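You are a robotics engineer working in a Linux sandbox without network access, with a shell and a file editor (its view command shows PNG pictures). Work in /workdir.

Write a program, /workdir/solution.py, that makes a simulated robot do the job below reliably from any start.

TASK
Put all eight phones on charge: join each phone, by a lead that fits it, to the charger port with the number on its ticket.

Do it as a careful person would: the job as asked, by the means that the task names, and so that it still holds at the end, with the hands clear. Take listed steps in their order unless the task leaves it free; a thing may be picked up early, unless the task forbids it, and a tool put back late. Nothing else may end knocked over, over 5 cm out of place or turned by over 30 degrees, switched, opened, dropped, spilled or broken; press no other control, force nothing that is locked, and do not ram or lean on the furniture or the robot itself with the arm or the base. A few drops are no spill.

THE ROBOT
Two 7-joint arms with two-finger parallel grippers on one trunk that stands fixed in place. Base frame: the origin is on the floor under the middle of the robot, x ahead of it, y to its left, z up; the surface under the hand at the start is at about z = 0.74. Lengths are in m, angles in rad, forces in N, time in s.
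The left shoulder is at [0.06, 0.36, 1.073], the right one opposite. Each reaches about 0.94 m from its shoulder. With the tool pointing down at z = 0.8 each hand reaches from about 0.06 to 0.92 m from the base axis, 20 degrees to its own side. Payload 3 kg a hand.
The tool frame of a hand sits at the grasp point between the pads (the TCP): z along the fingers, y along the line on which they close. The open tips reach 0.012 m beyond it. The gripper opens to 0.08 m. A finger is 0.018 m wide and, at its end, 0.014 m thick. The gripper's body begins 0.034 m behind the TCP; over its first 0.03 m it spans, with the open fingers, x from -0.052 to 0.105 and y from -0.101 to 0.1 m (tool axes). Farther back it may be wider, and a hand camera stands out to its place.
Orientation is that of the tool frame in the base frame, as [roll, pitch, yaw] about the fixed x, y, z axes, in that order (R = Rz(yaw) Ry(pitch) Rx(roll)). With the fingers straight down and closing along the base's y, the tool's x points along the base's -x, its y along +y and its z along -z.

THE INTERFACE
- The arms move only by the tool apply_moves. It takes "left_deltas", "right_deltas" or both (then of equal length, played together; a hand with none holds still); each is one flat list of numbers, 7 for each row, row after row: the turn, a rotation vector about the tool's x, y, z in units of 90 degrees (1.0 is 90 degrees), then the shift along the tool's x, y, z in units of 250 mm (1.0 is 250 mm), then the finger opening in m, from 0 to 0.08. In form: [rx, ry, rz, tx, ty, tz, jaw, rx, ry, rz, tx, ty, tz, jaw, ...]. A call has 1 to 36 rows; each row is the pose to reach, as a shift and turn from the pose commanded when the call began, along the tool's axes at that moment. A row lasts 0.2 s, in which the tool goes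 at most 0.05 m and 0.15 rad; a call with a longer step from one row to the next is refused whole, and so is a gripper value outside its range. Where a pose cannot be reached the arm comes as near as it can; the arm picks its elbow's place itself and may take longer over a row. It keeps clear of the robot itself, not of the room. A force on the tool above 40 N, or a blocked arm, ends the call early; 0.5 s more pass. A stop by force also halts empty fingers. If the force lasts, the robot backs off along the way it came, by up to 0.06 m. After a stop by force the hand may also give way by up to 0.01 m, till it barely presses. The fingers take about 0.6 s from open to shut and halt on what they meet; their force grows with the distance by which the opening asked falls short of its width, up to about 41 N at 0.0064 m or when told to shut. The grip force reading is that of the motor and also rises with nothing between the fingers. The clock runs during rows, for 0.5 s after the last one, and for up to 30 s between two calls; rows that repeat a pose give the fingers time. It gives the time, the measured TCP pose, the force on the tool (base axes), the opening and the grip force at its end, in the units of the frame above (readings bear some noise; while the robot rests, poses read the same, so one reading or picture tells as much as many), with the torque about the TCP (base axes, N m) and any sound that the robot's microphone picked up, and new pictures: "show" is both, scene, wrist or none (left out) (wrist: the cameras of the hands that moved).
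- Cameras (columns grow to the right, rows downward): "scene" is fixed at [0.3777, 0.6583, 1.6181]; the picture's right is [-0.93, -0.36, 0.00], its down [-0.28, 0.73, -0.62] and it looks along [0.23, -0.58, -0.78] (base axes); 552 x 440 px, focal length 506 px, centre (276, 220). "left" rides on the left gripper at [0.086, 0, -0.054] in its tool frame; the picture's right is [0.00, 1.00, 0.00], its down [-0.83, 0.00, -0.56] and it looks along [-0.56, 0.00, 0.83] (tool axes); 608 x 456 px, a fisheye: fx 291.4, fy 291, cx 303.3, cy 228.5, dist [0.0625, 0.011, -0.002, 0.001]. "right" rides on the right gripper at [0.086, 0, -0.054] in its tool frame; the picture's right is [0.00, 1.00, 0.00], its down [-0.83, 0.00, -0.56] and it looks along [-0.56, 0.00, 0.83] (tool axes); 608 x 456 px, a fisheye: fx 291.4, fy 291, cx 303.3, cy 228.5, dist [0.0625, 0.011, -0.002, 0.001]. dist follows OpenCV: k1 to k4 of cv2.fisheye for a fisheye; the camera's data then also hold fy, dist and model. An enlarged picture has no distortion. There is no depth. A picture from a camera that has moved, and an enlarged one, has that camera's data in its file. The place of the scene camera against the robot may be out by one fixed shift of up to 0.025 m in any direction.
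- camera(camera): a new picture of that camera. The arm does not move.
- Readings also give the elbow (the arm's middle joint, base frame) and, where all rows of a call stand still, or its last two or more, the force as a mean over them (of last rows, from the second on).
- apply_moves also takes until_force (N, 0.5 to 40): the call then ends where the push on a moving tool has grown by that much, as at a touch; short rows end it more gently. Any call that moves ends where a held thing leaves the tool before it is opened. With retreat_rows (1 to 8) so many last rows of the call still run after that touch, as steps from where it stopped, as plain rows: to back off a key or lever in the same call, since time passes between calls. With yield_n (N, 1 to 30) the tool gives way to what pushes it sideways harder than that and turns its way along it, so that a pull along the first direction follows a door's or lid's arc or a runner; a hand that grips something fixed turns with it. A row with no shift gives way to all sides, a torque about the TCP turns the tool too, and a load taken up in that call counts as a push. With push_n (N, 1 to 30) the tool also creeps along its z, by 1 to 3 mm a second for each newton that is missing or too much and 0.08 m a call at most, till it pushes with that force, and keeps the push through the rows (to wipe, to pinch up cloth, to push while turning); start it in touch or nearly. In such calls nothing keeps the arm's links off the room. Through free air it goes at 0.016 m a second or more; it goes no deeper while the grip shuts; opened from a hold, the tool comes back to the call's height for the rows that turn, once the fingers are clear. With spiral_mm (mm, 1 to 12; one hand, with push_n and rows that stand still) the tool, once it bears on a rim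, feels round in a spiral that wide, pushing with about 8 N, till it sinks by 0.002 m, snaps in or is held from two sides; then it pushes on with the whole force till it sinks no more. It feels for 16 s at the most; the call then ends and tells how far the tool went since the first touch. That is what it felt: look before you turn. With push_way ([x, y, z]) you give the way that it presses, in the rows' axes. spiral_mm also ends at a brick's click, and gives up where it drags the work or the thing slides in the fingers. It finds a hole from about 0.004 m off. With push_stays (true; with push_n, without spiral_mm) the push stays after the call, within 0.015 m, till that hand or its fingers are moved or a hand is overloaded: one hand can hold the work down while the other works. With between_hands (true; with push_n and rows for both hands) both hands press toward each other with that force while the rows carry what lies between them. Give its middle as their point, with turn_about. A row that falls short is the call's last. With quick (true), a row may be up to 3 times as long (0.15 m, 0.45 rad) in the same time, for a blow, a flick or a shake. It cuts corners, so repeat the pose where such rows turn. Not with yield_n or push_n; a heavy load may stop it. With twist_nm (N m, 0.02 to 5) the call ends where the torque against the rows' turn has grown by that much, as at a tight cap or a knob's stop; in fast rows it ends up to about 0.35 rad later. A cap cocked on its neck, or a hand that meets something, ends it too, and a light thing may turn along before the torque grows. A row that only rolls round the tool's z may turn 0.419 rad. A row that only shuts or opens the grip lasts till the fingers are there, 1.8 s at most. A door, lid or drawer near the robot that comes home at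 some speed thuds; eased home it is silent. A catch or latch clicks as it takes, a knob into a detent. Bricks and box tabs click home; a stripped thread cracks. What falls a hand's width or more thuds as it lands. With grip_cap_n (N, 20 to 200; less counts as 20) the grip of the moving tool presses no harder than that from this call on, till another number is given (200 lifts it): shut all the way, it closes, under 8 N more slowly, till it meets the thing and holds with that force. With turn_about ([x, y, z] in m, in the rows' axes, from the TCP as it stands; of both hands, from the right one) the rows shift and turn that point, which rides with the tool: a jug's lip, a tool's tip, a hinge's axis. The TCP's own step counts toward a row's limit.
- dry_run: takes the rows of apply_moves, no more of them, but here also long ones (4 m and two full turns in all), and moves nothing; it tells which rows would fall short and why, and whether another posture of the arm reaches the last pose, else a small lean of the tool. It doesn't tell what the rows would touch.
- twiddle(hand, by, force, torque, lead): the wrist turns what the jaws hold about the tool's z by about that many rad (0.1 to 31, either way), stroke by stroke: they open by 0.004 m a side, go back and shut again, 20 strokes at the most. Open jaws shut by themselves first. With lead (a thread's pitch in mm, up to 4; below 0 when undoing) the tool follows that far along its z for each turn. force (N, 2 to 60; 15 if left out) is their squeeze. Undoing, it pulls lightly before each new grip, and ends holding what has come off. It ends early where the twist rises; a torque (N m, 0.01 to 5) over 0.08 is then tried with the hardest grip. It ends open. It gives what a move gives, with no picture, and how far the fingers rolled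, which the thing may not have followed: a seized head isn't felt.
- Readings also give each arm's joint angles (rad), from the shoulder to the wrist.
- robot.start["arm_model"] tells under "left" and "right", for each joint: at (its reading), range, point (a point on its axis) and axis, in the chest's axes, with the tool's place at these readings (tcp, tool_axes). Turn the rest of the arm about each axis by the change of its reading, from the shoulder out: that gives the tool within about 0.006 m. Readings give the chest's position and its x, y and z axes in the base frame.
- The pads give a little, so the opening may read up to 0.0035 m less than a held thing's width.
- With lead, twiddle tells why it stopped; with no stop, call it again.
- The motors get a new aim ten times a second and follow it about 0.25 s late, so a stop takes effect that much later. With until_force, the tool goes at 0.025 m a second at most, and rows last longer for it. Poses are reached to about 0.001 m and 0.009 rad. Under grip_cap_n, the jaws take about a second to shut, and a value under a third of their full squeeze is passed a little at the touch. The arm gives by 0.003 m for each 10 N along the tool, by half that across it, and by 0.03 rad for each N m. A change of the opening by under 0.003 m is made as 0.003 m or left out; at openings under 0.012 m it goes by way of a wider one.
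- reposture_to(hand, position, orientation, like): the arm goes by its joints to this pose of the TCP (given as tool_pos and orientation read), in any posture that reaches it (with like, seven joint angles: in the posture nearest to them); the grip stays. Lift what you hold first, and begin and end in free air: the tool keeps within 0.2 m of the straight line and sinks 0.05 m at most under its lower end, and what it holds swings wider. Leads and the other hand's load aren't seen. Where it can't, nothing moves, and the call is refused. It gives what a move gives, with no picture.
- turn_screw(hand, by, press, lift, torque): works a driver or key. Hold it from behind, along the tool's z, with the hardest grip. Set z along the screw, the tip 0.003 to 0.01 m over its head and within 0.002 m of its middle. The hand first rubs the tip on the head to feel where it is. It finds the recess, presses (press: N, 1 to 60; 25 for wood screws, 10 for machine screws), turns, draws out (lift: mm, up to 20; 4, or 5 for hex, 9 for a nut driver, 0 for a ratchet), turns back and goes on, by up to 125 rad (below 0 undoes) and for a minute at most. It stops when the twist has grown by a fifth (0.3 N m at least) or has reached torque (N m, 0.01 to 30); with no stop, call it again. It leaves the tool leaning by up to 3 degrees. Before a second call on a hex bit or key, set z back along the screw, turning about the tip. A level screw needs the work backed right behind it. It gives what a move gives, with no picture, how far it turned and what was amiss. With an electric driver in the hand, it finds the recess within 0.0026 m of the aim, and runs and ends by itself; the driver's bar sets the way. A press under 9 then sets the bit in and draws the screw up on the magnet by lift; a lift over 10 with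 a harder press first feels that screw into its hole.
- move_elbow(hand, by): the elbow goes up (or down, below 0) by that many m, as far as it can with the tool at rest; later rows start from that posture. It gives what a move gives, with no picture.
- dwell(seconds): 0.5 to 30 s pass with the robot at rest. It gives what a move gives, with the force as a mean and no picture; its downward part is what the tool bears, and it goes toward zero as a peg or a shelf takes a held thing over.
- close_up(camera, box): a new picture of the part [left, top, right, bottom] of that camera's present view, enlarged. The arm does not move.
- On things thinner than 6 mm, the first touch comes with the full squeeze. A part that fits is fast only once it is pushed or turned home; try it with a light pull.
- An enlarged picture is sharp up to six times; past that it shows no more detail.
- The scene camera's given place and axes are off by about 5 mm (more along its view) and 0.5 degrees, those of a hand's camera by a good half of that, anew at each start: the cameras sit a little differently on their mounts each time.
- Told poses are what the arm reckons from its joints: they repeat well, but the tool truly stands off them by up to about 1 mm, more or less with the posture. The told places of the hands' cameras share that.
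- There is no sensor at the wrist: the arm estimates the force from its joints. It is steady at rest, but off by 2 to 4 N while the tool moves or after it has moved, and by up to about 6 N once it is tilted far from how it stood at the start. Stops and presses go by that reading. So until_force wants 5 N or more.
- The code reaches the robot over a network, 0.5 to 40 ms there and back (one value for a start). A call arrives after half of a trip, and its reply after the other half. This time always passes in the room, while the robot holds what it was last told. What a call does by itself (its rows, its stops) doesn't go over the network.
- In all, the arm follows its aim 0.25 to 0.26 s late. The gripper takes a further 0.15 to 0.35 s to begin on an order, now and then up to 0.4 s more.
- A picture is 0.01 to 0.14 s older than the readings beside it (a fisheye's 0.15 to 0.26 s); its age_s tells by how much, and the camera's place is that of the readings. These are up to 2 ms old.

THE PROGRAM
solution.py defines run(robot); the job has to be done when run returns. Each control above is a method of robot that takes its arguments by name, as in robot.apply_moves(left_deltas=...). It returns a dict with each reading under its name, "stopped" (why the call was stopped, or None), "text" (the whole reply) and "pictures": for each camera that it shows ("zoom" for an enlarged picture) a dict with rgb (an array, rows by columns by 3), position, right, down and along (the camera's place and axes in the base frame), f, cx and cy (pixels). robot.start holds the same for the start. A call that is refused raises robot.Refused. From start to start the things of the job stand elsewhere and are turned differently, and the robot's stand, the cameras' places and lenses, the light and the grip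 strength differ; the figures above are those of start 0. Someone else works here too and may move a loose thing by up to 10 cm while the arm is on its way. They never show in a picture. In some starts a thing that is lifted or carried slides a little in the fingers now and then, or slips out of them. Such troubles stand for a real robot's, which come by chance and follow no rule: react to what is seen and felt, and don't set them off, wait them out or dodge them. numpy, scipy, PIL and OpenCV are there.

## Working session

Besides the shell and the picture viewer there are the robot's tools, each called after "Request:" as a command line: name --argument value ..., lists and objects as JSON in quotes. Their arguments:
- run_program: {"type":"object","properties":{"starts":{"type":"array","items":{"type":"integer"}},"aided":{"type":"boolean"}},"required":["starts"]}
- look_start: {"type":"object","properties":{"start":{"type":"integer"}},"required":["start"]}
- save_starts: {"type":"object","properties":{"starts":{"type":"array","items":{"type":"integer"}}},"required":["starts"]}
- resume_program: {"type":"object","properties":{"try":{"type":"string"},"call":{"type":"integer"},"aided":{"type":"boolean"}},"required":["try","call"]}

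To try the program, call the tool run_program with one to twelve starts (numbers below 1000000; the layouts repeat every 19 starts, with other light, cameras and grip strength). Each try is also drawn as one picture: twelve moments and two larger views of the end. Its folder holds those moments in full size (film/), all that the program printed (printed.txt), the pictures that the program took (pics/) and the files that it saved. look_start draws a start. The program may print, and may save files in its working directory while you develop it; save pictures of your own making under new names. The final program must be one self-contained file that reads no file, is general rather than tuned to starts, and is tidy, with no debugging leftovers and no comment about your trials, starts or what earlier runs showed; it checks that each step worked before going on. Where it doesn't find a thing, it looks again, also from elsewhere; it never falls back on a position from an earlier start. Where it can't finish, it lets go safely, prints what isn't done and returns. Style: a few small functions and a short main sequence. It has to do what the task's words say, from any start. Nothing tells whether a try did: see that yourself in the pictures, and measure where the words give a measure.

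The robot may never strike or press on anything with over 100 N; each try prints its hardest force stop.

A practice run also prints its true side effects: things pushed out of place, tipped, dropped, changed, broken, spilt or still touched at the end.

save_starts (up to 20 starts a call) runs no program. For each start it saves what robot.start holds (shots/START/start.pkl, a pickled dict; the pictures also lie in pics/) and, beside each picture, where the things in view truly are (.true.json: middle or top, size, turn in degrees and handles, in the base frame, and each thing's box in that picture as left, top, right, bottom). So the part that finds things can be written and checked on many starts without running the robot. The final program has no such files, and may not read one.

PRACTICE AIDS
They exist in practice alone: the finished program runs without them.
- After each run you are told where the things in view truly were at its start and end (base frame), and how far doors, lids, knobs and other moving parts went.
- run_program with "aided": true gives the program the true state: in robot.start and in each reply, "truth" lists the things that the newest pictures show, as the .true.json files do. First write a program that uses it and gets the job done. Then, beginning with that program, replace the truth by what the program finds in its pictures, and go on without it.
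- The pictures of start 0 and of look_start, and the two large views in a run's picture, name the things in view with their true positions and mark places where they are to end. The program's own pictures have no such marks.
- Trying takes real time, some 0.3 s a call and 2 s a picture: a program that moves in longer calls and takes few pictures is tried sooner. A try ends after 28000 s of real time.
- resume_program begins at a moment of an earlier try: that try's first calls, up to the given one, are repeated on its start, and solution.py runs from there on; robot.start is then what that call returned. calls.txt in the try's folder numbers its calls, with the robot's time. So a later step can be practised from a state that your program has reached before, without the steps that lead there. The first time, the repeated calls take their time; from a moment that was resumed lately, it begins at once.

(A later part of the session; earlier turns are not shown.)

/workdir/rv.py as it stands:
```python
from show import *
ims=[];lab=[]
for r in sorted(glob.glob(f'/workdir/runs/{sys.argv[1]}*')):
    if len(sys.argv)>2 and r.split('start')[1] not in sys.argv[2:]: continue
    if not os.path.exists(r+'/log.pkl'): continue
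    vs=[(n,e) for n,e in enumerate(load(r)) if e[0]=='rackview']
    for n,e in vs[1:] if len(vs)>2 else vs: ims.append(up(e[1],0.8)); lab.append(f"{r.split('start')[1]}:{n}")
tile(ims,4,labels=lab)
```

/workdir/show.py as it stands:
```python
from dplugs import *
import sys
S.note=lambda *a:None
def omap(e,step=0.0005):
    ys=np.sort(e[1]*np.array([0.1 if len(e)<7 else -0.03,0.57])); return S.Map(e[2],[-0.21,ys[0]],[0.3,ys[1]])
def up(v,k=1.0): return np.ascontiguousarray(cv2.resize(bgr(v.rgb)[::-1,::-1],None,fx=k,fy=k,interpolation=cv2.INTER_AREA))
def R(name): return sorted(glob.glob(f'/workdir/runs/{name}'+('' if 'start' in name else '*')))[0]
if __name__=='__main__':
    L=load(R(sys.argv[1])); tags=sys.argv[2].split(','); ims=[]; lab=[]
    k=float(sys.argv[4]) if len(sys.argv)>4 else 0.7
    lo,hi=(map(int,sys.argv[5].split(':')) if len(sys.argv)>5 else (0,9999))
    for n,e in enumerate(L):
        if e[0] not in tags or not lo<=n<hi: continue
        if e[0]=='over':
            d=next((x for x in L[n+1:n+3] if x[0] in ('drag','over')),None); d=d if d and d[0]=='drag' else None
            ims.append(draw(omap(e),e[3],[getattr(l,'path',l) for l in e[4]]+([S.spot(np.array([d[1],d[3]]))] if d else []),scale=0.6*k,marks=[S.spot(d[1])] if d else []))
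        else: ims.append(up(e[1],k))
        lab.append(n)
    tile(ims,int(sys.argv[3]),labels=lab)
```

```bash
cd /workdir; python lg.py 053_start58 053_start51 053_start41 | cut -c1-230
```

```text
##### 053_start58

#8 t80 AC,AC,AC,Ar GRIP(0.07,0.45,0.16) A s0.54 w15.2 h0.09+0.37 #11 L0.0 y-0.2 s3. IN20
#13 t126 AC,AC,AC,A*r GRIP(0.08,0.38,1.41) r low2.5 s0.40 w8.4 #15 L-0.2 y0.5 s2.9 IN21
#17 t167 AC,AC,AC GRIP(0.22,0.39,-0.1) A w15.2 h0.12+0.39 #20 L-0.2 y0.3? s3. IN40
#22 t212 AC,AC,A*C PULL(0.09,0.34,2.17) c9 0.12,0.29>0.06,0.26 cw1.6
#24 t238 AC,AC,A*C PULL(0.08,0.31,1.7) c23 0.08,0.27>-0.06,0.22 cw1.6
#26 t264 AC,AC,A*C GRIP(-0.05,0.26,1.15) C w11.2 #28 L1.2 y-0.1 s1.7 IN41
#30 t303 AC,AC PULL(0.17,0.25,-0.35) c2 0.10,0.28>0.06,0.44 cw1.6
#32 t326 AC,AC GRIP(0.11,0.37,-1.15) A w15.2 SHAKE h0.12+0.4 #36 L0.4 y-0.6 s3. IN30
#38 t378 A*C,A!- GRIP(0.08,0.37,1.31) C w10.8 #40 L0.0 y0.6 s4. IN31
#42 t418 A!- GRIP(0.22,0.33,-0.64) A r1.52 w7.6 h0.12+0.4 H hw7.6 rw15.2 #47 L0.0 y0.4 s3.3 IN10
#49 t487 A*C GRIP(0.08,0.40,1.27) C w11.2 #51 L-0.6 y0.1 s2.4 IN11
#62 t534 AC,AC,AC,Ar GRIP(0.13,-0.27,0.01) A sk0.7 w15.2 put
#64 t564 AC,AC,AC,Ar GRIP(0.10,-0.33,-0.09) A w15.2 h0.1-0.35 #67 L0.0 y-0.1 s3.3 IN50
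#69 t609 AC,AC,A*C,Ar | take back | unplug [-0.6 -0.6  7.8] | unplug [ 0.8 -0.5  0.7] | unplug 0.0152 | !! 626.8 right [ 0.1829 -0.016   0.1425] None ['heard: pop'] put
#71 t646 AC,AC,AC,Ar PULL(0.09,-0.35,-0.29) c1 0.05,-0.34>0.00,-0.32 cw1.6
#73 t668 AC,AC,AC,Ar GRIP(0.03,-0.36,-0.71) A r0.38 p-0.13 w16.8 h0.09-0.35 H hw7.6 rw15.2 #78 L0.4 y0.0 s1.8 IN50
#80 t741 AC,AC,A*C,Ar GRIP(0.05,-0.33,-1.38) C w11.2 #82 L-0.6 y0.8 s3. IN51
#84 t780 AC,AC,Ar PULL(0.16,-0.22,-0.29) c6 -0.06,-0.12>-0.08,-0.46 cw2.0
#86 t806 AC,AC,Ar GRIP(0.09,-0.28,0.85) A s0.54 w15.2 h0.1-0.35 #89 L0.0 y-0.2 s3.1 IN60
#91 t851 AC,AC,A*r GRIP(0.08,-0.38,-1.66) r r1.51 p-0.12 low3.5 s0.32 w8.4 #93 L0.6 y0.9 s4.3 IN61
#95 t891 AC,AC GRIP(0.24,-0.32,0.32) A w15.2 SHAKE h0.13-0.37 #99 L0.2 y-0.1 s2.1 IN70
#101 t936 AC,A*C GRIP(0.07,-0.35,-1.48) C w11.2 #103 L0.4 y0.8 s1.9 IN71
#105 t976 AC GRIP(0.24,-0.40,-0.17) A w15.2 h0.12-0.4 #108 L-0.8 y-0.1 s3.2 IN80
#110 t1019 A*C! GRIP(0.10,-0.39,-1.39) C r1.57 w6.0 H hw6.0 rw11.2 #114 L3.4 y0.4 s0.4 IN81 | All eight phones are on charge.
##### 053_start51

#8 t82 AC,AC,AC,Ar PULL(0.23,0.28,-0.18) c2 0.11,0.30>0.12,0.40 cw2.0
#10 t106 AC,AC,AC,Ar GRIP(0.20,0.31,-1.04) A p-0.14 w15.3 h0.11+0.35 #13 L-0.4 y0.0 s0.1 IN40
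#15 t152 AC,AC,A*C,Ar PULL(0.08,0.37,1.81) c1 0.10,0.33>0.06,0.26 cw1.7
#17 t177 AC,AC,A*C,Ar GRIP(0.05,0.31,2.08) C sk-0.2 w11.2 #19 L-0.2 y-0.5 s-0.1 IN41
#21 t218 AC,AC,Ar GRIP(0.25,0.36,-0.2) A w15.3 SHAKE h0.18+0.35 #25 L-0.2 y0.4 s1.9 IN10
#27 t265 AC,A*C,Ar PULL(0.15,0.37,2.19) c1 0.17,0.33>0.16,0.28 cw2.0
#29 t288 AC,A*C!,Ar GRIP(0.15,0.33,1.83) C r1.23 w6.5 H hw6.1 rw11.2 #33 L1.0 y-0.5 s2.3 IN11
#35 t362 AC,Ar GRIP(0.07,0.40,0.71) A r-0.37 w16.7 h0.13+0.36 H hw7.8 rw15.3 #40 L-0.2 y-0.5 s2.6 IN30
#42 t428 A*C!,Ar GRIP(0.09,0.38,1.17) C r1.38 low3.8 w6.5 H hw6.1 rw11.2 #46 L0.6 y-0.7 s0.5 IN31
#48 t495 Ar GRIP(0.12,0.39,0.05) A low1.8 s0.43 w15.3 h0.12+0.4 #51 L-0.4 y-0.1 s-1.4 NO24:-0.4 #53 L-0.6 y-0.2 s1.5 IN20
#55 t544 A*r GRIP(0.10,0.36,2.09) r sk-0.2 r1.38 s0.43 w8.8 #57 L0.4 y-0.6? s-0.6 NO24:18.9 #59 L0.6 y-0.5? | reseat [ 0.1  0.3 10.1] 0.0027 | drawn [ 0.1  0.3 10.1] #61 L0.4 y-0.7? SWEEP s15.8 NO24:15.8 #64 L0.2 y-0.6? | reseat [
#82 t806 A*r GRIP(0.08,0.37,0.16) r r1.54 s0.35 w8.8 | the left hand did not get to [0.051 0.044 0.12 ]: out of reach put
#84 t838 A*r PULL(0.08,0.36,0.37) c1 0.04,0.35>0.02,0.34 cw2.0
#86 t858 A*r GRIP(0.06,0.36,0.51) r r-0.28 s0.33 w11.2 | the left hand did not get to [0.051 0.044 0.12 ]: out of reach put
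#88 t889 A*r START(0.08,0.36,0.38) | fetch back [True, False] | the left hand did not get to [0.19 0.08 0.2 ]: out of reach
#89 t905 A*r GRIP(0.08,0.36,0.38) r r-0.62 s0.32 w11.6 | the left hand did not get to [0.051 0.044 0.12 ]: out of reach put
#91 t937 A*r PULL(0.08,0.36,0.4) c1 0.03,0.33>0.02,0.30 cw2.0
#93 t959 A*r PULL(0.05,0.35,0.71) c1 0.01,0.32>0.00,0.30 cw2.0 | !! 985.1 right [ 0.1103 -0.3334  0.3878] None ['heard: pop, thud']
#96 t986 AC,AC,AC,Ar GRIP(0.14,-0.42,-0.31) A w15.0 h0.18-0.41 #99 L-0.2 y-0.2 s2.7 IN50
#102 t1033 AC,AC,A*C,Ar GRIP(0.16,-0.39,-1.39) C w11.2 #104 L0.8 y0.2 s2.1 IN51
#106 t1072 AC,AC,Ar GRIP(0.19,-0.33,-0.05) A w15.3 h0.12-0.4 #109 L0.8 y-0.2 s-0.6 NO24:1.6 #111 L0.2 y-0.1 s2.2 IN70
#113 t1124 AC,A*C,Ar GRIP(0.11,-0.38,-1.31) C r0.15 w11.6 H hw6.8 rw11.2 #117 L-1.2 y-0.2 s1.8 IN71
#119 t1192 AC,Ar GRIP(0.16,-0.29,-0.16) A sk0.1 w15.3 SHAKE h0.12-0.4 #123 L-0.6 y-0.0 s2.9 IN80
#125 t1240 A*C,Ar GRIP(0.09,-0.41,-1.36) C p-0.12 dn1.8 w10.9 #127 L1.2 y0.1 s1.2 IN81 | !! 1273.5 right [-0.0194 -0.1327  0.1813] None ['heard: thud']
#129 t1277 Ar GRIP(0.14,-0.27,1.09) A r0.07 s0.44 w15.0 | !! 1292.7 right [ 0.1289 -0.2756  0.1146] stopped in row 5 (right hand): the held thing left the tool; the com | the right hand did not get to [ 0.129 -0.276  0.2  ]: stopp
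#131 t1300 Ar PULL(0.13,-0.26,1.13) c1 0.12,-0.30>0.10,-0.32 cw2.0
#133 t1321 Ar GRIP(0.12,-0.28,1.17) A s0.50 w15.0 h0.12-0.4 #136 L0.0 y-0.1 s1.4 IN60
#138 t1362 A*r GRIP(0.08,-0.38,-1.63) r s0.38 w8.8 #140 L-0.4 y0.5 s0.1 IN61 | Not on charge: tickets [2]
##### 053_start41

#8 t78 AC,AC,AC,Ar GRIP(0.09,0.36,-0.22) A w15.1 h0.13+0.39 #11 L-0.8 y-1.6 s2.8 IN40
#13 t126 AC,AC,A*C,Ar GRIP(0.09,0.32,2.22) C sk-0.3 r0.15 p-0.17 dn1.4 w11.1 #15 L0.6 y-1.1 s3.3 IN41
#17 t173 AC,AC,Ar GRIP(0.20,0.44,-0.36) A s0.51 w15.1 h0.12+0.4 #20 L0.0 y-1.6 s2.8 IN20
#22 t218 AC,AC,A*r GRIP(0.08,0.40,1.98) r sk-0.1 r-0.12 s0.44 w8.6 #24 L-2.6 y-1.4 s4.7 IN21
#26 t259 AC,AC GRIP(0.13,0.30,-0.44) A w15.1 h0.12+0.4 #29 L-0.8 y-1.4 s1.8 NO24:4.8 IN30
#31 t306 AC,A*C GRIP(0.09,0.40,1.49) C w11.1 #33 L-0.6 y-1.1 s4.4 IN31
#35 t346 AC PULL(0.18,0.24,-0.18) c2 0.07,0.25>-0.02,0.34 cw1.9
#37 t368 AC GRIP(0.08,0.29,-0.63) A w15.1 h0.12+0.4 #40 L-0.2 y-1.4 s2.8 IN10
#42 t409 A*C GRIP(0.09,0.41,1.86) C r0.13 dn-0.2 w11.3 H hw6.2 rw11.1 #46 L-1.4 y-1.0 s4.3 IN11
#57 t486 AC,AC,AC,Ar GRIP(0.25,-0.37,0.67) A sk-0.2 w15.4 h0.14-0.4 #60 L-1.4 y-1.1 s5.1 IN50
#62 t531 AC,AC,A*C,Ar PULL(0.09,-0.38,-1.57) c2 0.09,-0.31>-0.04,-0.22 | !! 543.4 right [ 0.0894 -0.3088  0.0124] stopped in row 1 (right hand): the force on the tool passed its limit cw2.7 | no grip on the cable alone
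#64 t552 AC,AC,A*C,Ar GRIP(0.09,-0.38,-1.57) C r0.11 p-0.21 w11.3 H hw6.5 rw11.1 #68 L0.6 y-1.1 s4. IN51
#70 t621 AC,AC,Ar PULL(0.25,-0.21,0.51) c3 0.05,-0.28>0.00,-0.46 cw1.9
#72 t644 AC,AC,Ar GRIP(0.14,-0.30,0.99) A p-0.08 w15.4 h0.1-0.41 #75 L-1.4 y-1.4 s5.2 IN70
#77 t688 AC,A*C,Ar GRIP(0.07,-0.41,-1.61) C r0.63 w12.4 H hw6.5 rw11.3 #81 L-1.2 y-1.4 s1.1 IN71
#83 t760 AC,Ar GRIP(0.11,-0.36,-0.56) A w15.1 h0.12-0.4 #86 L0.2 y-1.6 s3.5 IN80
#88 t802 A*C!,Ar GRIP(0.09,-0.39,-1.4) C r1.56 w6.2 H hw6.2 rw11.1 #92 L2.0 y-1.3 s-2.5 NO24:-2.2 #94 L3.2 y-1.3? H hw6.5 rw11.1 #97 L0.8 y-0.5 s-3.5 NO24:-1.1 #99 L0.8 y-1.3 SWEEP s2.2 NO24:5.9 IN81
#102 t935 Ar GRIP(0.13,-0.26,-0.43) A sk2.4 r0.11 s0.59 w15.4 put
```

```bash
cd /workdir && python lg.py 053_start42 053_start43 053_start44 | cut -c1-230; python rv.py 053
```

```text
##### 053_start42

#8 t75 AC,AC,AC,Ar GRIP(0.10,0.41,-0.33) A s0.53 w15.4 h0.12+0.4 #11 L0.0 y1.4 s3.9 IN20
#13 t120 AC,AC,AC,A*r GRIP(0.09,0.37,2.06) r sk-0.2 r0.82 s0.36 w11.9 #15 L1.1 y1.3 s3. IN21
#17 t164 AC,AC,AC PULL(0.25,0.24,-0.2) c2 0.14,0.29>0.12,0.40 cw2.7 | no grip on the cable alone
#19 t184 AC,AC,AC PULL(0.25,0.24,-0.22) c14 0.14,0.29>0.12,0.40 cw2.7 | no grip on the cable alone
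#21 t203 AC,AC,AC START(0.25,0.24,-0.22) | fetch back [False, False] cw2.4 h0.2+0.38 put
#23 t240 AC,AC,AC GRIP(0.24,0.40,0.47) A w15.1 SHAKE h0.14+0.4 #27 L0.4 y1.6 s3.3 IN40
#29 t290 AC,A*C PULL(0.12,0.38,1.77) c2 0.13,0.31>0.02,0.26 cw8.6 | no grip on the cable alone
#31 t315 AC,A*C GRIP(0.12,0.37,1.89) C dn10.7 | a finger came down on something
#33 t339 AC,A*C START(0.12,0.37,1.9) | fetch back [True, False] | unplug [0.2 0.1 0.1] | unplug 0.0151 | !! 352.8 left [0.183  0.0163 0.1439] None ['heard: pop'] h0.16+0.4 #36 L-0.8 y1.5 s3.5 IN40
#41 t384 AC,A*C,A!C GRIP(0.13,0.39,1.51) C w10.8 #43 L-1.0 y1.2 s1.5 IN41
#45 t429 AC,A!C PULL(0.04,0.36,2.56) c20 0.10,0.32>0.02,0.26 cw2.7 | no grip on the cable alone
#47 t448 AC,A!C PULL(0.05,0.37,2.34) c19 0.10,0.32>0.04,0.26 cw2.7 | no grip on the cable alone
#49 t467 AC,A!C GRIP(0.05,0.37,2.34) A sk-0.5 r-1.53 p-0.16 w7.8 h0.1+0.41 H hw7.8 rw15.4 #54 L0.6 y0.9? s0.3 IN30
#56 t541 AC,A*C! GRIP(0.07,0.38,1.44) C r-1.47 w6.2 H hw6.2 rw11.1 #60 L1.2 y1.6 s2.3 IN31
#62 t610 AC GRIP(0.10,0.35,-0.09) A w15.1 h0.12+0.4 #65 L-0.6 y1.3 s4. IN10
#67 t653 A*C GRIP(0.10,0.38,0.79) C w11.1 #69 L0.4 y0.9 s3.5 IN11
#80 t698 AC,AC,AC,Ar GRIP(0.17,-0.36,-0.31) A w15.1 h0.12-0.39 #83 L-1.0 y1.4 s4.4 IN50
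#85 t743 AC,AC,A*C,Ar GRIP(0.10,-0.37,-1.55) C w10.8 #87 L-1.2 y1.0 s8. IN51
#89 t782 AC,AC,Ar GRIP(0.21,-0.43,-0.07) A w15.1 h0.12-0.4 #92 L-1.0 y1.7 s4.5 IN70
#94 t827 AC,A*C,Ar GRIP(0.11,-0.39,-1.44) C r0.24 w11.9 H hw6.2 rw11.1 #98 L-2.2 y1.1 s4.3 IN71
#100 t895 AC,Ar GRIP(0.23,-0.29,-0.26) A sk-0.4 w15.4 SHAKE h0.12-0.4 #104 L-0.4 y1.5 s2.6 IN80
#106 t941 A*C,Ar | take back | unplug [-0.6  0.   6.2] | unplug [-0.1 -0.1  6.4] | unplug [0.6 0.8 0.2] | unplug 0.0151 | !! 957.9 right [ 0.1833 -0.1107  0.1436] None ['heard: pop'] put
#112 t976 A!C,Ar GRIP(0.00,-0.40,-1.96) A r0.65 w16.5 SHAKE h0.16-0.4 H hw7.3 rw15.1 #118 L0.0 y1.8 s7.7 IN60
#120 t1052 AC,A*r GRIP(0.10,-0.39,-1.18) r r-0.08 p0.15 s0.27 w11.6 | again 11.9 #122 L2.4 y1.5 s1.4 NO24:10.1 NO33:16.5 #124 L0.8 y1.2 #125 L3.4 y1.2 H hw0.0 | the other hand did not get hold of the plug put
#127 t1127 AC,A*r GRIP(0.07,-0.36,-0.69) r r-1.53 s0.40 w8.6 #129 L-1.8 y1.2 s7.4 IN61
#131 t1164 AC GRIP(0.13,-0.40,-0.95) A w15.1 h0.12-0.4 #134 L-1.4 y1.9 s5.3 IN80
#136 t1207 A*- START | fetch back [True, False] | unplug [0.6 0.  6.4] | unplug [-0.6  0.4  6.1] | unplug [ 0.1  0.6 -0.3] | unplug 0.0151 | !! 1223.2 right [ 0.1826 -0.1114  0.1445] None ['heard: pop'] h0.12-0.4 #139 L-1.2 y1.6 s
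#148 t1253 A*C GRIP(0.08,-0.43,-1.0) C w10.8 #150 L-2.0 y-1.0 s2.7 NO24:3. NO33:3.6 #152 L-0.4 y1.3 SWEEP s5.8 IN81 | All eight phones are on charge.
##### 053_start43

#8 t78 AC,AC,AC,Ar GRIP(0.10,0.37,-0.37) A w14.9 h0.14+0.4 #11 L-1.2 y-0.0 s2.7 IN40
#13 t126 AC,AC,A*C,Ar GRIP(0.11,0.39,1.59) C w10.9 #15 L1.0 y-0.0 s0.6 IN41
#17 t168 AC,AC,Ar PULL(0.26,0.45,-0.09) c1 0.22,0.45>0.16,0.34 cw1.7
#19 t193 AC,AC,Ar GRIP(0.22,0.35,0.18) A s0.51 w14.9 h0.12+0.4 #22 L0.0 y0.1 s2.1 IN20
#24 t237 AC,AC,A*r GRIP(0.10,0.39,1.99) r sk-0.1 r-0.20 s0.40 w8.6 #26 L1.2 y-0.1 s1.3 IN21
#28 t278 AC,AC PULL(0.25,0.28,0.36) c2 0.15,0.32>0.12,0.40 cw1.0
#30 t299 AC,AC PULL(0.20,0.32,-0.04) c1 0.15,0.34>0.14,0.38 cw1.7
#32 t323 AC,AC GRIP(0.18,0.33,-0.25) A w14.9 h0.12+0.4 #35 L0.2 y-0.3 s3.1 IN30
#37 t367 AC,A*C GRIP(0.10,0.41,2.5) C sk-3.1 w10.9 put
#39 t400 AC,A*C GRIP(0.09,0.40,2.16) C sk-0.3 w10.9 #41 L0.8 y-0.2 s-2. IN31
#43 t440 AC GRIP(0.16,0.29,0.22) A sk0.5 w15.2 h0.12+0.4 #46 L2.4 y-0.4 | !! 471.1 left [0.1927 0.1115 0.1435] stopped in row 6 (left hand): the force on the tool changed by as much as s-1.2 NO24:2. IN10
#48 t484 A*C! GRIP(0.01,0.21,2.68) C sk2.0 r-0.69 p-0.13 low6.1 s0.23 | the plug is no longer where it was seen
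#50 t502 A*C! START(0.18,0.21,0.17) | fetch back [True, False] | unplug [-0.4  1.3  7.1] | unplug [ 0.3  0.1 -0.4] | unplug 0.0152 | !! 516.4 left [0.1831 0.1126 0.1429] None ['heard: pop'] h0.12+0.4 #53 L-0.6 y-0.0 s2.6 IN10
#62 t548 A*C GRIP(0.09,0.41,1.91) C sk-0.1 r0.07 w11.2 #64 L-0.2 y-0.2 s0.1 IN11
#75 t594 AC,AC,AC,Ar GRIP(0.12,-0.42,-0.35) A dn-0.1 w14.9 h0.12-0.39 #78 L0.2 y0.1 s2.1 IN50
#80 t639 AC,AC,A*C,Ar GRIP(0.10,-0.37,-1.52) C w10.9 #82 L0.6 y-0.0 s3.5 IN51
#84 t678 AC,AC,Ar GRIP(0.21,-0.30,-0.09) A w14.9 h0.12-0.4 #87 L-0.6 y-0.1 s2.4 IN70
#89 t722 AC,A*C,Ar GRIP(0.12,-0.36,-1.21) C w10.9 #91 L0.8 y-0.1 s2.5 IN71
#93 t761 AC,Ar PULL(0.24,-0.25,-0.34) c22 0.04,-0.23>-0.08,-0.46 cw2.3
#95 t787 AC,Ar GRIP(0.07,-0.30,0.6) A w14.9 h0.12-0.4 #98 L0.6 y0.2? s3.5 IN80
#100 t829 A*C,Ar GRIP(0.10,-0.38,-1.47) C w10.9 #102 L0.8 y-0.2 s2. IN81
#104 t869 Ar PULL(0.08,-0.22,-0.2) c12 -0.06,-0.17>-0.06,-0.36 cw2.3 | !! 882.8 right [-0.0402 -0.2916  0.0365] stopped in row 9 (right hand): the force on the tool passed its limit | the right hand did not get to [-0.06  -0.36   
#112 t903 Ar GRIP(0.21,-0.43,-0.64) A s0.57 w15.2 h0.12-0.4 #115 L0.0 y0.2 s3.2 IN60
#117 t946 A*r GRIP(0.09,-0.39,-1.49) r r0.25 s0.39 w11.6 #119 L-0.1 y0.1 s4.8 IN61 | All eight phones are on charge.
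##### 053_start44

#8 t76 AC,AC,AC,Ar GRIP(0.12,0.42,-0.29) A s0.49 w15.4 h0.1+0.41 #11 L0.0 y0.1 s3.5 IN20
#13 t122 AC,AC,AC,A*r GRIP(0.08,0.39,2.05) r sk-0.2 r0.91 s0.35 w12.2 #15 L-0.8 y1.3 s3.4 IN21
#17 t171 AC,AC,AC GRIP(0.17,0.31,0.08) A w15.4 SHAKE h0.11+0.39 #21 L-1.2 y-0.2 s4.3 IN40
#23 t220 AC,AC,A*C GRIP(0.06,0.35,2.02) C sk-0.2 dn1.5 w11.2 #25 L3.2 y1.1 H hw6.1 rw11.2 #28 L-1.4 y1.0 s3.3 IN41
#30 t297 AC,AC GRIP(0.21,0.40,0.3) A w15.4 h0.12+0.4 #33 L-0.8 y0.1 s3.2 IN30
#35 t343 AC,A*C GRIP(0.08,0.34,1.18) C w11.2 #37 L0.0 y0.7 s2.3 IN31
#39 t384 AC PULL(0.20,0.26,-0.19) c2 0.02,0.26>-0.06,0.40 cw1.9
#41 t409 AC GRIP(0.09,0.31,-0.74) A w15.4 h0.12+0.4 #44 L-1.4 y-0.2 s5. IN10
#46 t452 A*C GRIP(0.08,0.34,2.11) C sk-0.2 w10.9 #48 L0.6 y0.9 s0.9 IN11
#59 t498 AC,AC,AC,Ar GRIP(0.13,-0.34,-0.01) A w15.4 h0.13-0.38 #62 L-0.8 y0.9 s4.1 IN50
#64 t543 AC,AC,A*C,Ar GRIP(0.11,-0.37,-1.46) C w10.9 #66 L-1.8 y0.7 s1.6 IN51
#68 t583 AC,AC,Ar GRIP(0.16,-0.43,-0.53) A r0.07 low-2.0 dn-0.2 w15.4 h0.12-0.4 #71 L-2.4 y0.9 s4.9 IN70
#73 t628 AC,A*C,Ar GRIP(0.10,-0.39,-1.69) C low-1.5 w11.2 #75 L-3.2 y0.8 H hw5.8 rw11.2 #78 L-4.2 y0.6 s3.7 IN71
#80 t702 AC,Ar PULL(0.24,-0.28,-0.5) c3 -0.02,-0.27>-0.08,-0.44 cw0.0 | no grip on the cable alone
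#82 t724 AC,Ar PULL(0.07,-0.20,0.12) c2 -0.02,-0.21>-0.06,-0.40 cw1.9
#84 t749 AC,Ar GRIP(-0.01,-0.32,1.19) A s0.48 w15.4 h0.12-0.4 #87 L0.0 y0.8 s5.4 IN60
#89 t794 AC,A*r GRIP(0.10,-0.40,-1.54) r r1.55 s0.38 dn7.6 | a finger came down on something
#91 t814 AC,A*r PULL(0.10,-0.40,-1.51) c1 0.10,-0.35>0.10,-0.32 cw1.9
#93 t837 AC,A*r GRIP(0.10,-0.36,-1.49) r r-1.56 s0.41 w8.6 #95 L-2.6 y1.2 s7.1 IN61
#97 t876 AC PULL(0.24,-0.27,-0.43) c3 0.04,-0.27>-0.04,-0.40 cw1.9
#99 t900 AC GRIP(0.13,-0.30,0.22) A w15.4 h0.12-0.4 #102 L-1.2 y1.1 s2.8 IN80
#104 t941 A*C GRIP(0.11,-0.36,-1.67) C w11.2 #106 L-2.6 y0.8 s3.3 IN81 | All eight phones are on charge.
```

```bash
cd /workdir && python rv.py 053 && wc src/*.py | tail -50 && cat src/a_core.py
```

```text
   213   1140   9900 src/a_core.py
   183   1326  10053 src/b_rack.py
   197   1640  12106 src/c_plugs.py
   168   1281   9383 src/d_leads.py
    39    292   2252 src/dev_log.py
    16     94    653 src/dev_main.py
   135   1272   9231 src/e_plan.py
    49    198   2910 src/explore_base.py
   356   2393  17878 src/f_hands.py
   217   1431  10951 src/g_job.py
    69    505   3824 src/x_exp1.py
    31    225   1732 src/x_exp10.py
    38    278   2150 src/x_exp11.py
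    34    229   2049 src/x_exp12.py
    44    316   2590 src/x_exp13.py
    11     58    703 src/x_exp14.py
    18    204   1590 src/x_exp15.py
    18    131   1090 src/x_exp16.py
    15    104    858 src/x_exp17.py
    16    119   1015 src/x_exp18.py
    27    208   1730 src/x_exp19.py
    16    105    868 src/x_exp2.py
     9     44    362 src/x_exp20.py
    18    131   1055 src/x_exp21.py
    20    112    969 src/x_exp22.py
    20    114    997 src/x_exp23.py
    16     85    770 src/x_exp24.py
    13     65    586 src/x_exp25.py
    12     63    600 src/x_exp26.py
    18    101    892 src/x_exp27.py
    22    127   1074 src/x_exp28.py
    29    280   1990 src/x_exp3.py
    14     45    442 src/x_exp4.py
    12     31    576 src/x_exp5.py
    12     30    587 src/x_exp6.py
    30    146   1451 src/x_exp7.py
    18    143   1218 src/x_exp8.py
    22    179   1442 src/x_exp9.py
    55    416   3035 src/x_help.py
     8     73    431 src/x_setup.py
    36    323   2318 src/x_survey.py
     8     49    343 src/x_t.py
  2302  16106 126654 total
"""Put eight phones on charge: join each one to the charger port that its ticket names."""
from collections import namedtuple
from contextlib import suppress
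from itertools import combinations, product

import numpy as np
import cv2
from scipy import ndimage
from scipy.optimize import least_squares, linear_sum_assignment, minimize
from scipy.spatial import cKDTree
from scipy.spatial.transform import Rotation

UP = np.array([0.0, 0.0, 1.0])
TABLE_Z = 0.74
FINGER_TIP = 0.012      # how far the fingers reach beyond the TCP
NEAR, FAR = 0.3, 0.79   # how near to and far from its shoulder an upright hand can work


class Failed(Exception):
    """A step did not work."""


# ---------------------------------------------------------------- geometry

def turn(yaw=0.0, pitch=0.0, roll=0.0):
    """Axes of a thing that heads along yaw, with its nose raised by pitch."""
    return Rotation.from_euler('xyz', [roll, -pitch, yaw]).as_matrix()


def tool_axes(yaw=0.0, pitch=0.0, roll=0.0):
    """Fingers down, camera looking along yaw; pitch leans the finger tips that way."""
    return turn(yaw, pitch, roll) @ np.diag([-1.0, 1.0, -1.0])


def wrap(angle):
    return (angle + np.pi) % (2 * np.pi) - np.pi


def flat(points):
    """Places on the table as complex numbers."""
    return np.asarray(points)[..., :2] @ [1, 1j]


def spot(place, z=0.0):
    return np.stack([place.real, place.imag, z + 0 * place.real], axis=-1)


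def ramp(value, low, high):
    return np.clip((value - low) / (high - low), 0, 1)


def plane(origin, down, across, rows, cols):
    """A grid of points in space: origin + rows * down + cols * across."""
    return (np.asarray(origin) + np.multiply.outer(rows, down)[:, None]
            + np.multiply.outer(cols, across)[None])


def span(half, step):
    n = round(half / step)
    return np.arange(-n, n + 1) * step


def peak(score):
    """Row and column of the highest score, to a fraction of a cell."""
    index = np.unravel_index(np.argmax(score), score.shape)
    place = np.array(index, float)
    for axis, i in enumerate(index):
        if 0 < i < score.shape[axis] - 1:
            a, b, c = np.moveaxis(score, axis, -1)[index[:axis] + index[axis + 1:]][i - 1:i + 2]
            place[axis] += 0.5 * (a - c) / min(a - 2 * b + c, -1e-9)
    return place


# ---------------------------------------------------------------- cameras and arms

class View:
    """An enlarged (pinhole) picture of a hand's camera, with the mount's error taken out."""

    def __init__(self, picture, arm):
        self.rgb = np.ascontiguousarray(picture['rgb'])
        self.f = float(picture['f'])
        self.centre = np.array([picture['cx'], picture['cy']]) - 0.5
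        self.told_pos, self.told_axes = arm.camera_pose(picture)
        self.correct(arm.mount_error)

    def correct(self, mount_error):
        self.pos = self.told_pos + self.told_axes @ mount_error[:3]
        self.axes = self.told_axes @ Rotation.from_rotvec(mount_error[3:]).as_matrix()

    def project(self, points):
        local = (points - self.pos) @ self.axes
        return local[..., :2] / np.maximum(local[..., 2:], 1e-6) * self.f + self.centre

    def inset(self, points):
        """How many pixels inside the picture's border points show."""
        pixels = self.project(points)
        return np.minimum(pixels, np.array(self.rgb.shape[1::-1]) - 1 - pixels).min(axis=-1)

    def sees(self, points, margin=0):
        return self.inset(points) >= margin

    def sample(self, grid):
        """The colours seen at a grid of points in space."""
        pixels = self.project(grid).astype(np.float32)
        return cv2.remap(self.rgb, pixels[..., 0], pixels[..., 1], cv2.INTER_LINEAR,
                         borderMode=cv2.BORDER_REPLICATE).astype(np.float32)


class Arm:
    """One arm with its gripper and camera. Poses are in the frame set by use_frame, at first the base frame."""

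    def __init__(self, robot, name, sounds):
        self.robot, self.name, self.side = robot, name, 1 if name == 'left' else -1
        self.reply, self.lens = robot.start, robot.start['pictures'][name]
        self.jaw, self.sounds, self.posture = 0.08, sounds, list(robot.start[name + '_joint angles'])
        self.use_frame(np.zeros(3), np.eye(3))
        pos, axes = self.camera_pose(self.lens)
        self.mount_pos, self.mount_axes = self.axes.T @ (pos - self.pos), self.axes.T @ axes
        self.mount_error = np.zeros(6)

    def use_frame(self, origin, axes):
        self.origin, self.frame = origin, axes
        self.shoulder = flat(([0.06, self.side * 0.36, 0] - origin) @ axes)
        self.read(self.reply)

    def camera_pose(self, picture):
        axes = Rotation.from_matrix(np.array([picture['right'], picture['down'], picture['along']], float).T)
        return (picture['position'] - self.origin) @ self.frame, self.frame.T @ axes.as_matrix()

    def read(self, reply):
        self.reply = reply
        self.pos = (reply[self.name + '_tool_pos'] - self.origin) @ self.frame
        self.axes = self.frame.T @ Rotation.from_euler('xyz', reply[self.name + '_orientation']).as_matrix()
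        self.force = reply[self.name + '_force'] @ self.frame  # dev
        self.width = reply[self.name + '_width']
        return reply

    def reachable(self, pos):
        """The nearest place to pos that is not too close to the shoulder."""
        out, least = flat(pos) - self.shoulder, NEAR - 0.02 + 0.025 * ramp(pos[2] + self.origin[2] - TABLE_Z, 0.03, 0.12)
        return spot(self.shoulder + out * max(least / abs(out), 1), pos[2])

    def play(self, rows, **options):
        """Run rows of (turn, shift), given in the frame's axes from the present pose."""
        deltas = [[*(spin @ self.axes / (np.pi / 2)), *(shift @ self.axes / 0.25), self.jaw] for spin, shift in rows]
        return self.read(self.listen(self.robot.apply_moves(**{self.name + '_deltas': np.ravel(deltas).tolist()}, **options)))

    def move(self, pos, axes=None, step=0.035, rest=0, **options):
        """Go straight to a pose, at most step m a row, then stand still for rest rows; gives whether nothing stopped it."""
        spin = np.zeros(3) if axes is None else Rotation.from_matrix(axes @ self.axes.T).as_rotvec()
        if abs(np.angle(flat(-self.axes[:, 0])) + spin[2]) > np.pi:     # the short way round would overturn the wrist
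            return self.move((self.pos + pos) / 2, tool_axes(), step) and self.move(pos, axes, step, rest, **options)
        count = int(max(np.linalg.norm(pos - self.pos) / step, np.linalg.norm(spin) / 0.13)) + 1
        shares = (np.minimum(np.arange(1, count + rest + 1), count) / count)[:36]
        rows = [(spin * s, self.reachable(self.pos + s * (pos - self.pos)) - self.pos) for s in shares]
        return not self.play(rows, **options)['stopped'] and (shares[-1] == 1 or self.move(pos, axes, step, rest, **options))

    def go(self, pos, axes=None, **options):
        """Move through free air, and fail unless the hand gets there."""
        pos = self.reachable(pos)
        arrived = self.move(pos, axes, **options) and np.linalg.norm(self.pos - pos) < 0.01
        if not arrived or (axes is not None and Rotation.from_matrix(axes @ self.axes.T).magnitude() > 0.1):
            raise Failed(f'the {self.name} hand did not get to {np.round(pos, 3)}: {self.reply["stopped"] or "out of reach"}')

    def rise(self, height):
        if self.pos[2] < height - 0.005:
            self.move(spot(flat(self.pos), height))

    def unwind(self):
        """Bring the elbow back upright where it has swung aside, and open it where it is folded shut."""
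        joints, out = self.name + '_joint angles', flat(self.pos) - self.shoulder
        if self.reply[joints][3] > 3:
            self.move(self.pos + spot(0.04 * out / abs(out)))
        if abs(self.reply[joints][2]) > 0.7:
            with suppress(self.robot.Refused):
                self.read(self.robot.reposture_to(hand=self.name, position=list(self.reply[self.name + '_tool_pos']),
                                                  orientation=list(self.reply[self.name + '_orientation']), like=self.posture))

    def listen(self, reply):
        self.sounds += [line for line in reply['text'].splitlines() if line.startswith('heard')]
        return reply

    def heard(self, sound):
        """Whether this sound has come since it was last asked for."""
        count, self.sounds[:] = len(self.sounds), [line for line in self.sounds if sound not in line]
        return len(self.sounds) < count

    def grip(self, opening):
        self.jaw = float(opening)
        self.move(self.pos, rest=3)

    def holds(self, width):
        """Whether the fingers are shut on a thing about this wide."""
        return self.jaw == 0 and -0.0022 < self.width - width < 0.0004

    def pixels(self, points):
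        """Where points lie in the hand camera's present fisheye view."""
        local = (points - self.pos - self.axes @ self.mount_pos) @ (self.axes @ self.mount_axes)
        radius = np.maximum(np.hypot(local[:, 0], local[:, 1]), 1e-9)
        angle = np.arctan2(radius, local[:, 2])
        bent = angle * np.polyval([*self.lens['dist'][::-1], 1.0], angle ** 2)
        return local[:, :2] * (bent / radius)[:, None] * self.lens['f'] + [self.lens['cx'], self.lens['cy']]

    def look(self, points, margin=0.0):
        """An enlarged picture that takes in these points, with a margin in m round them."""
        corners = margin * np.vstack([np.eye(3), -np.eye(3)])
        pixels = self.pixels((np.reshape(points, (-1, 1, 3)) + corners).reshape(-1, 3))
        size = np.array(self.lens['rgb'].shape[1::-1])
        low = np.clip(pixels.min(0), 0, size - 40)
        high = np.clip(pixels.max(0), low + 40, size)
        reply = self.listen(self.robot.close_up(camera=self.name, box=[*low.tolist(), *high.tolist()]))
        return View(reply['pictures']['zoom'], self)
```

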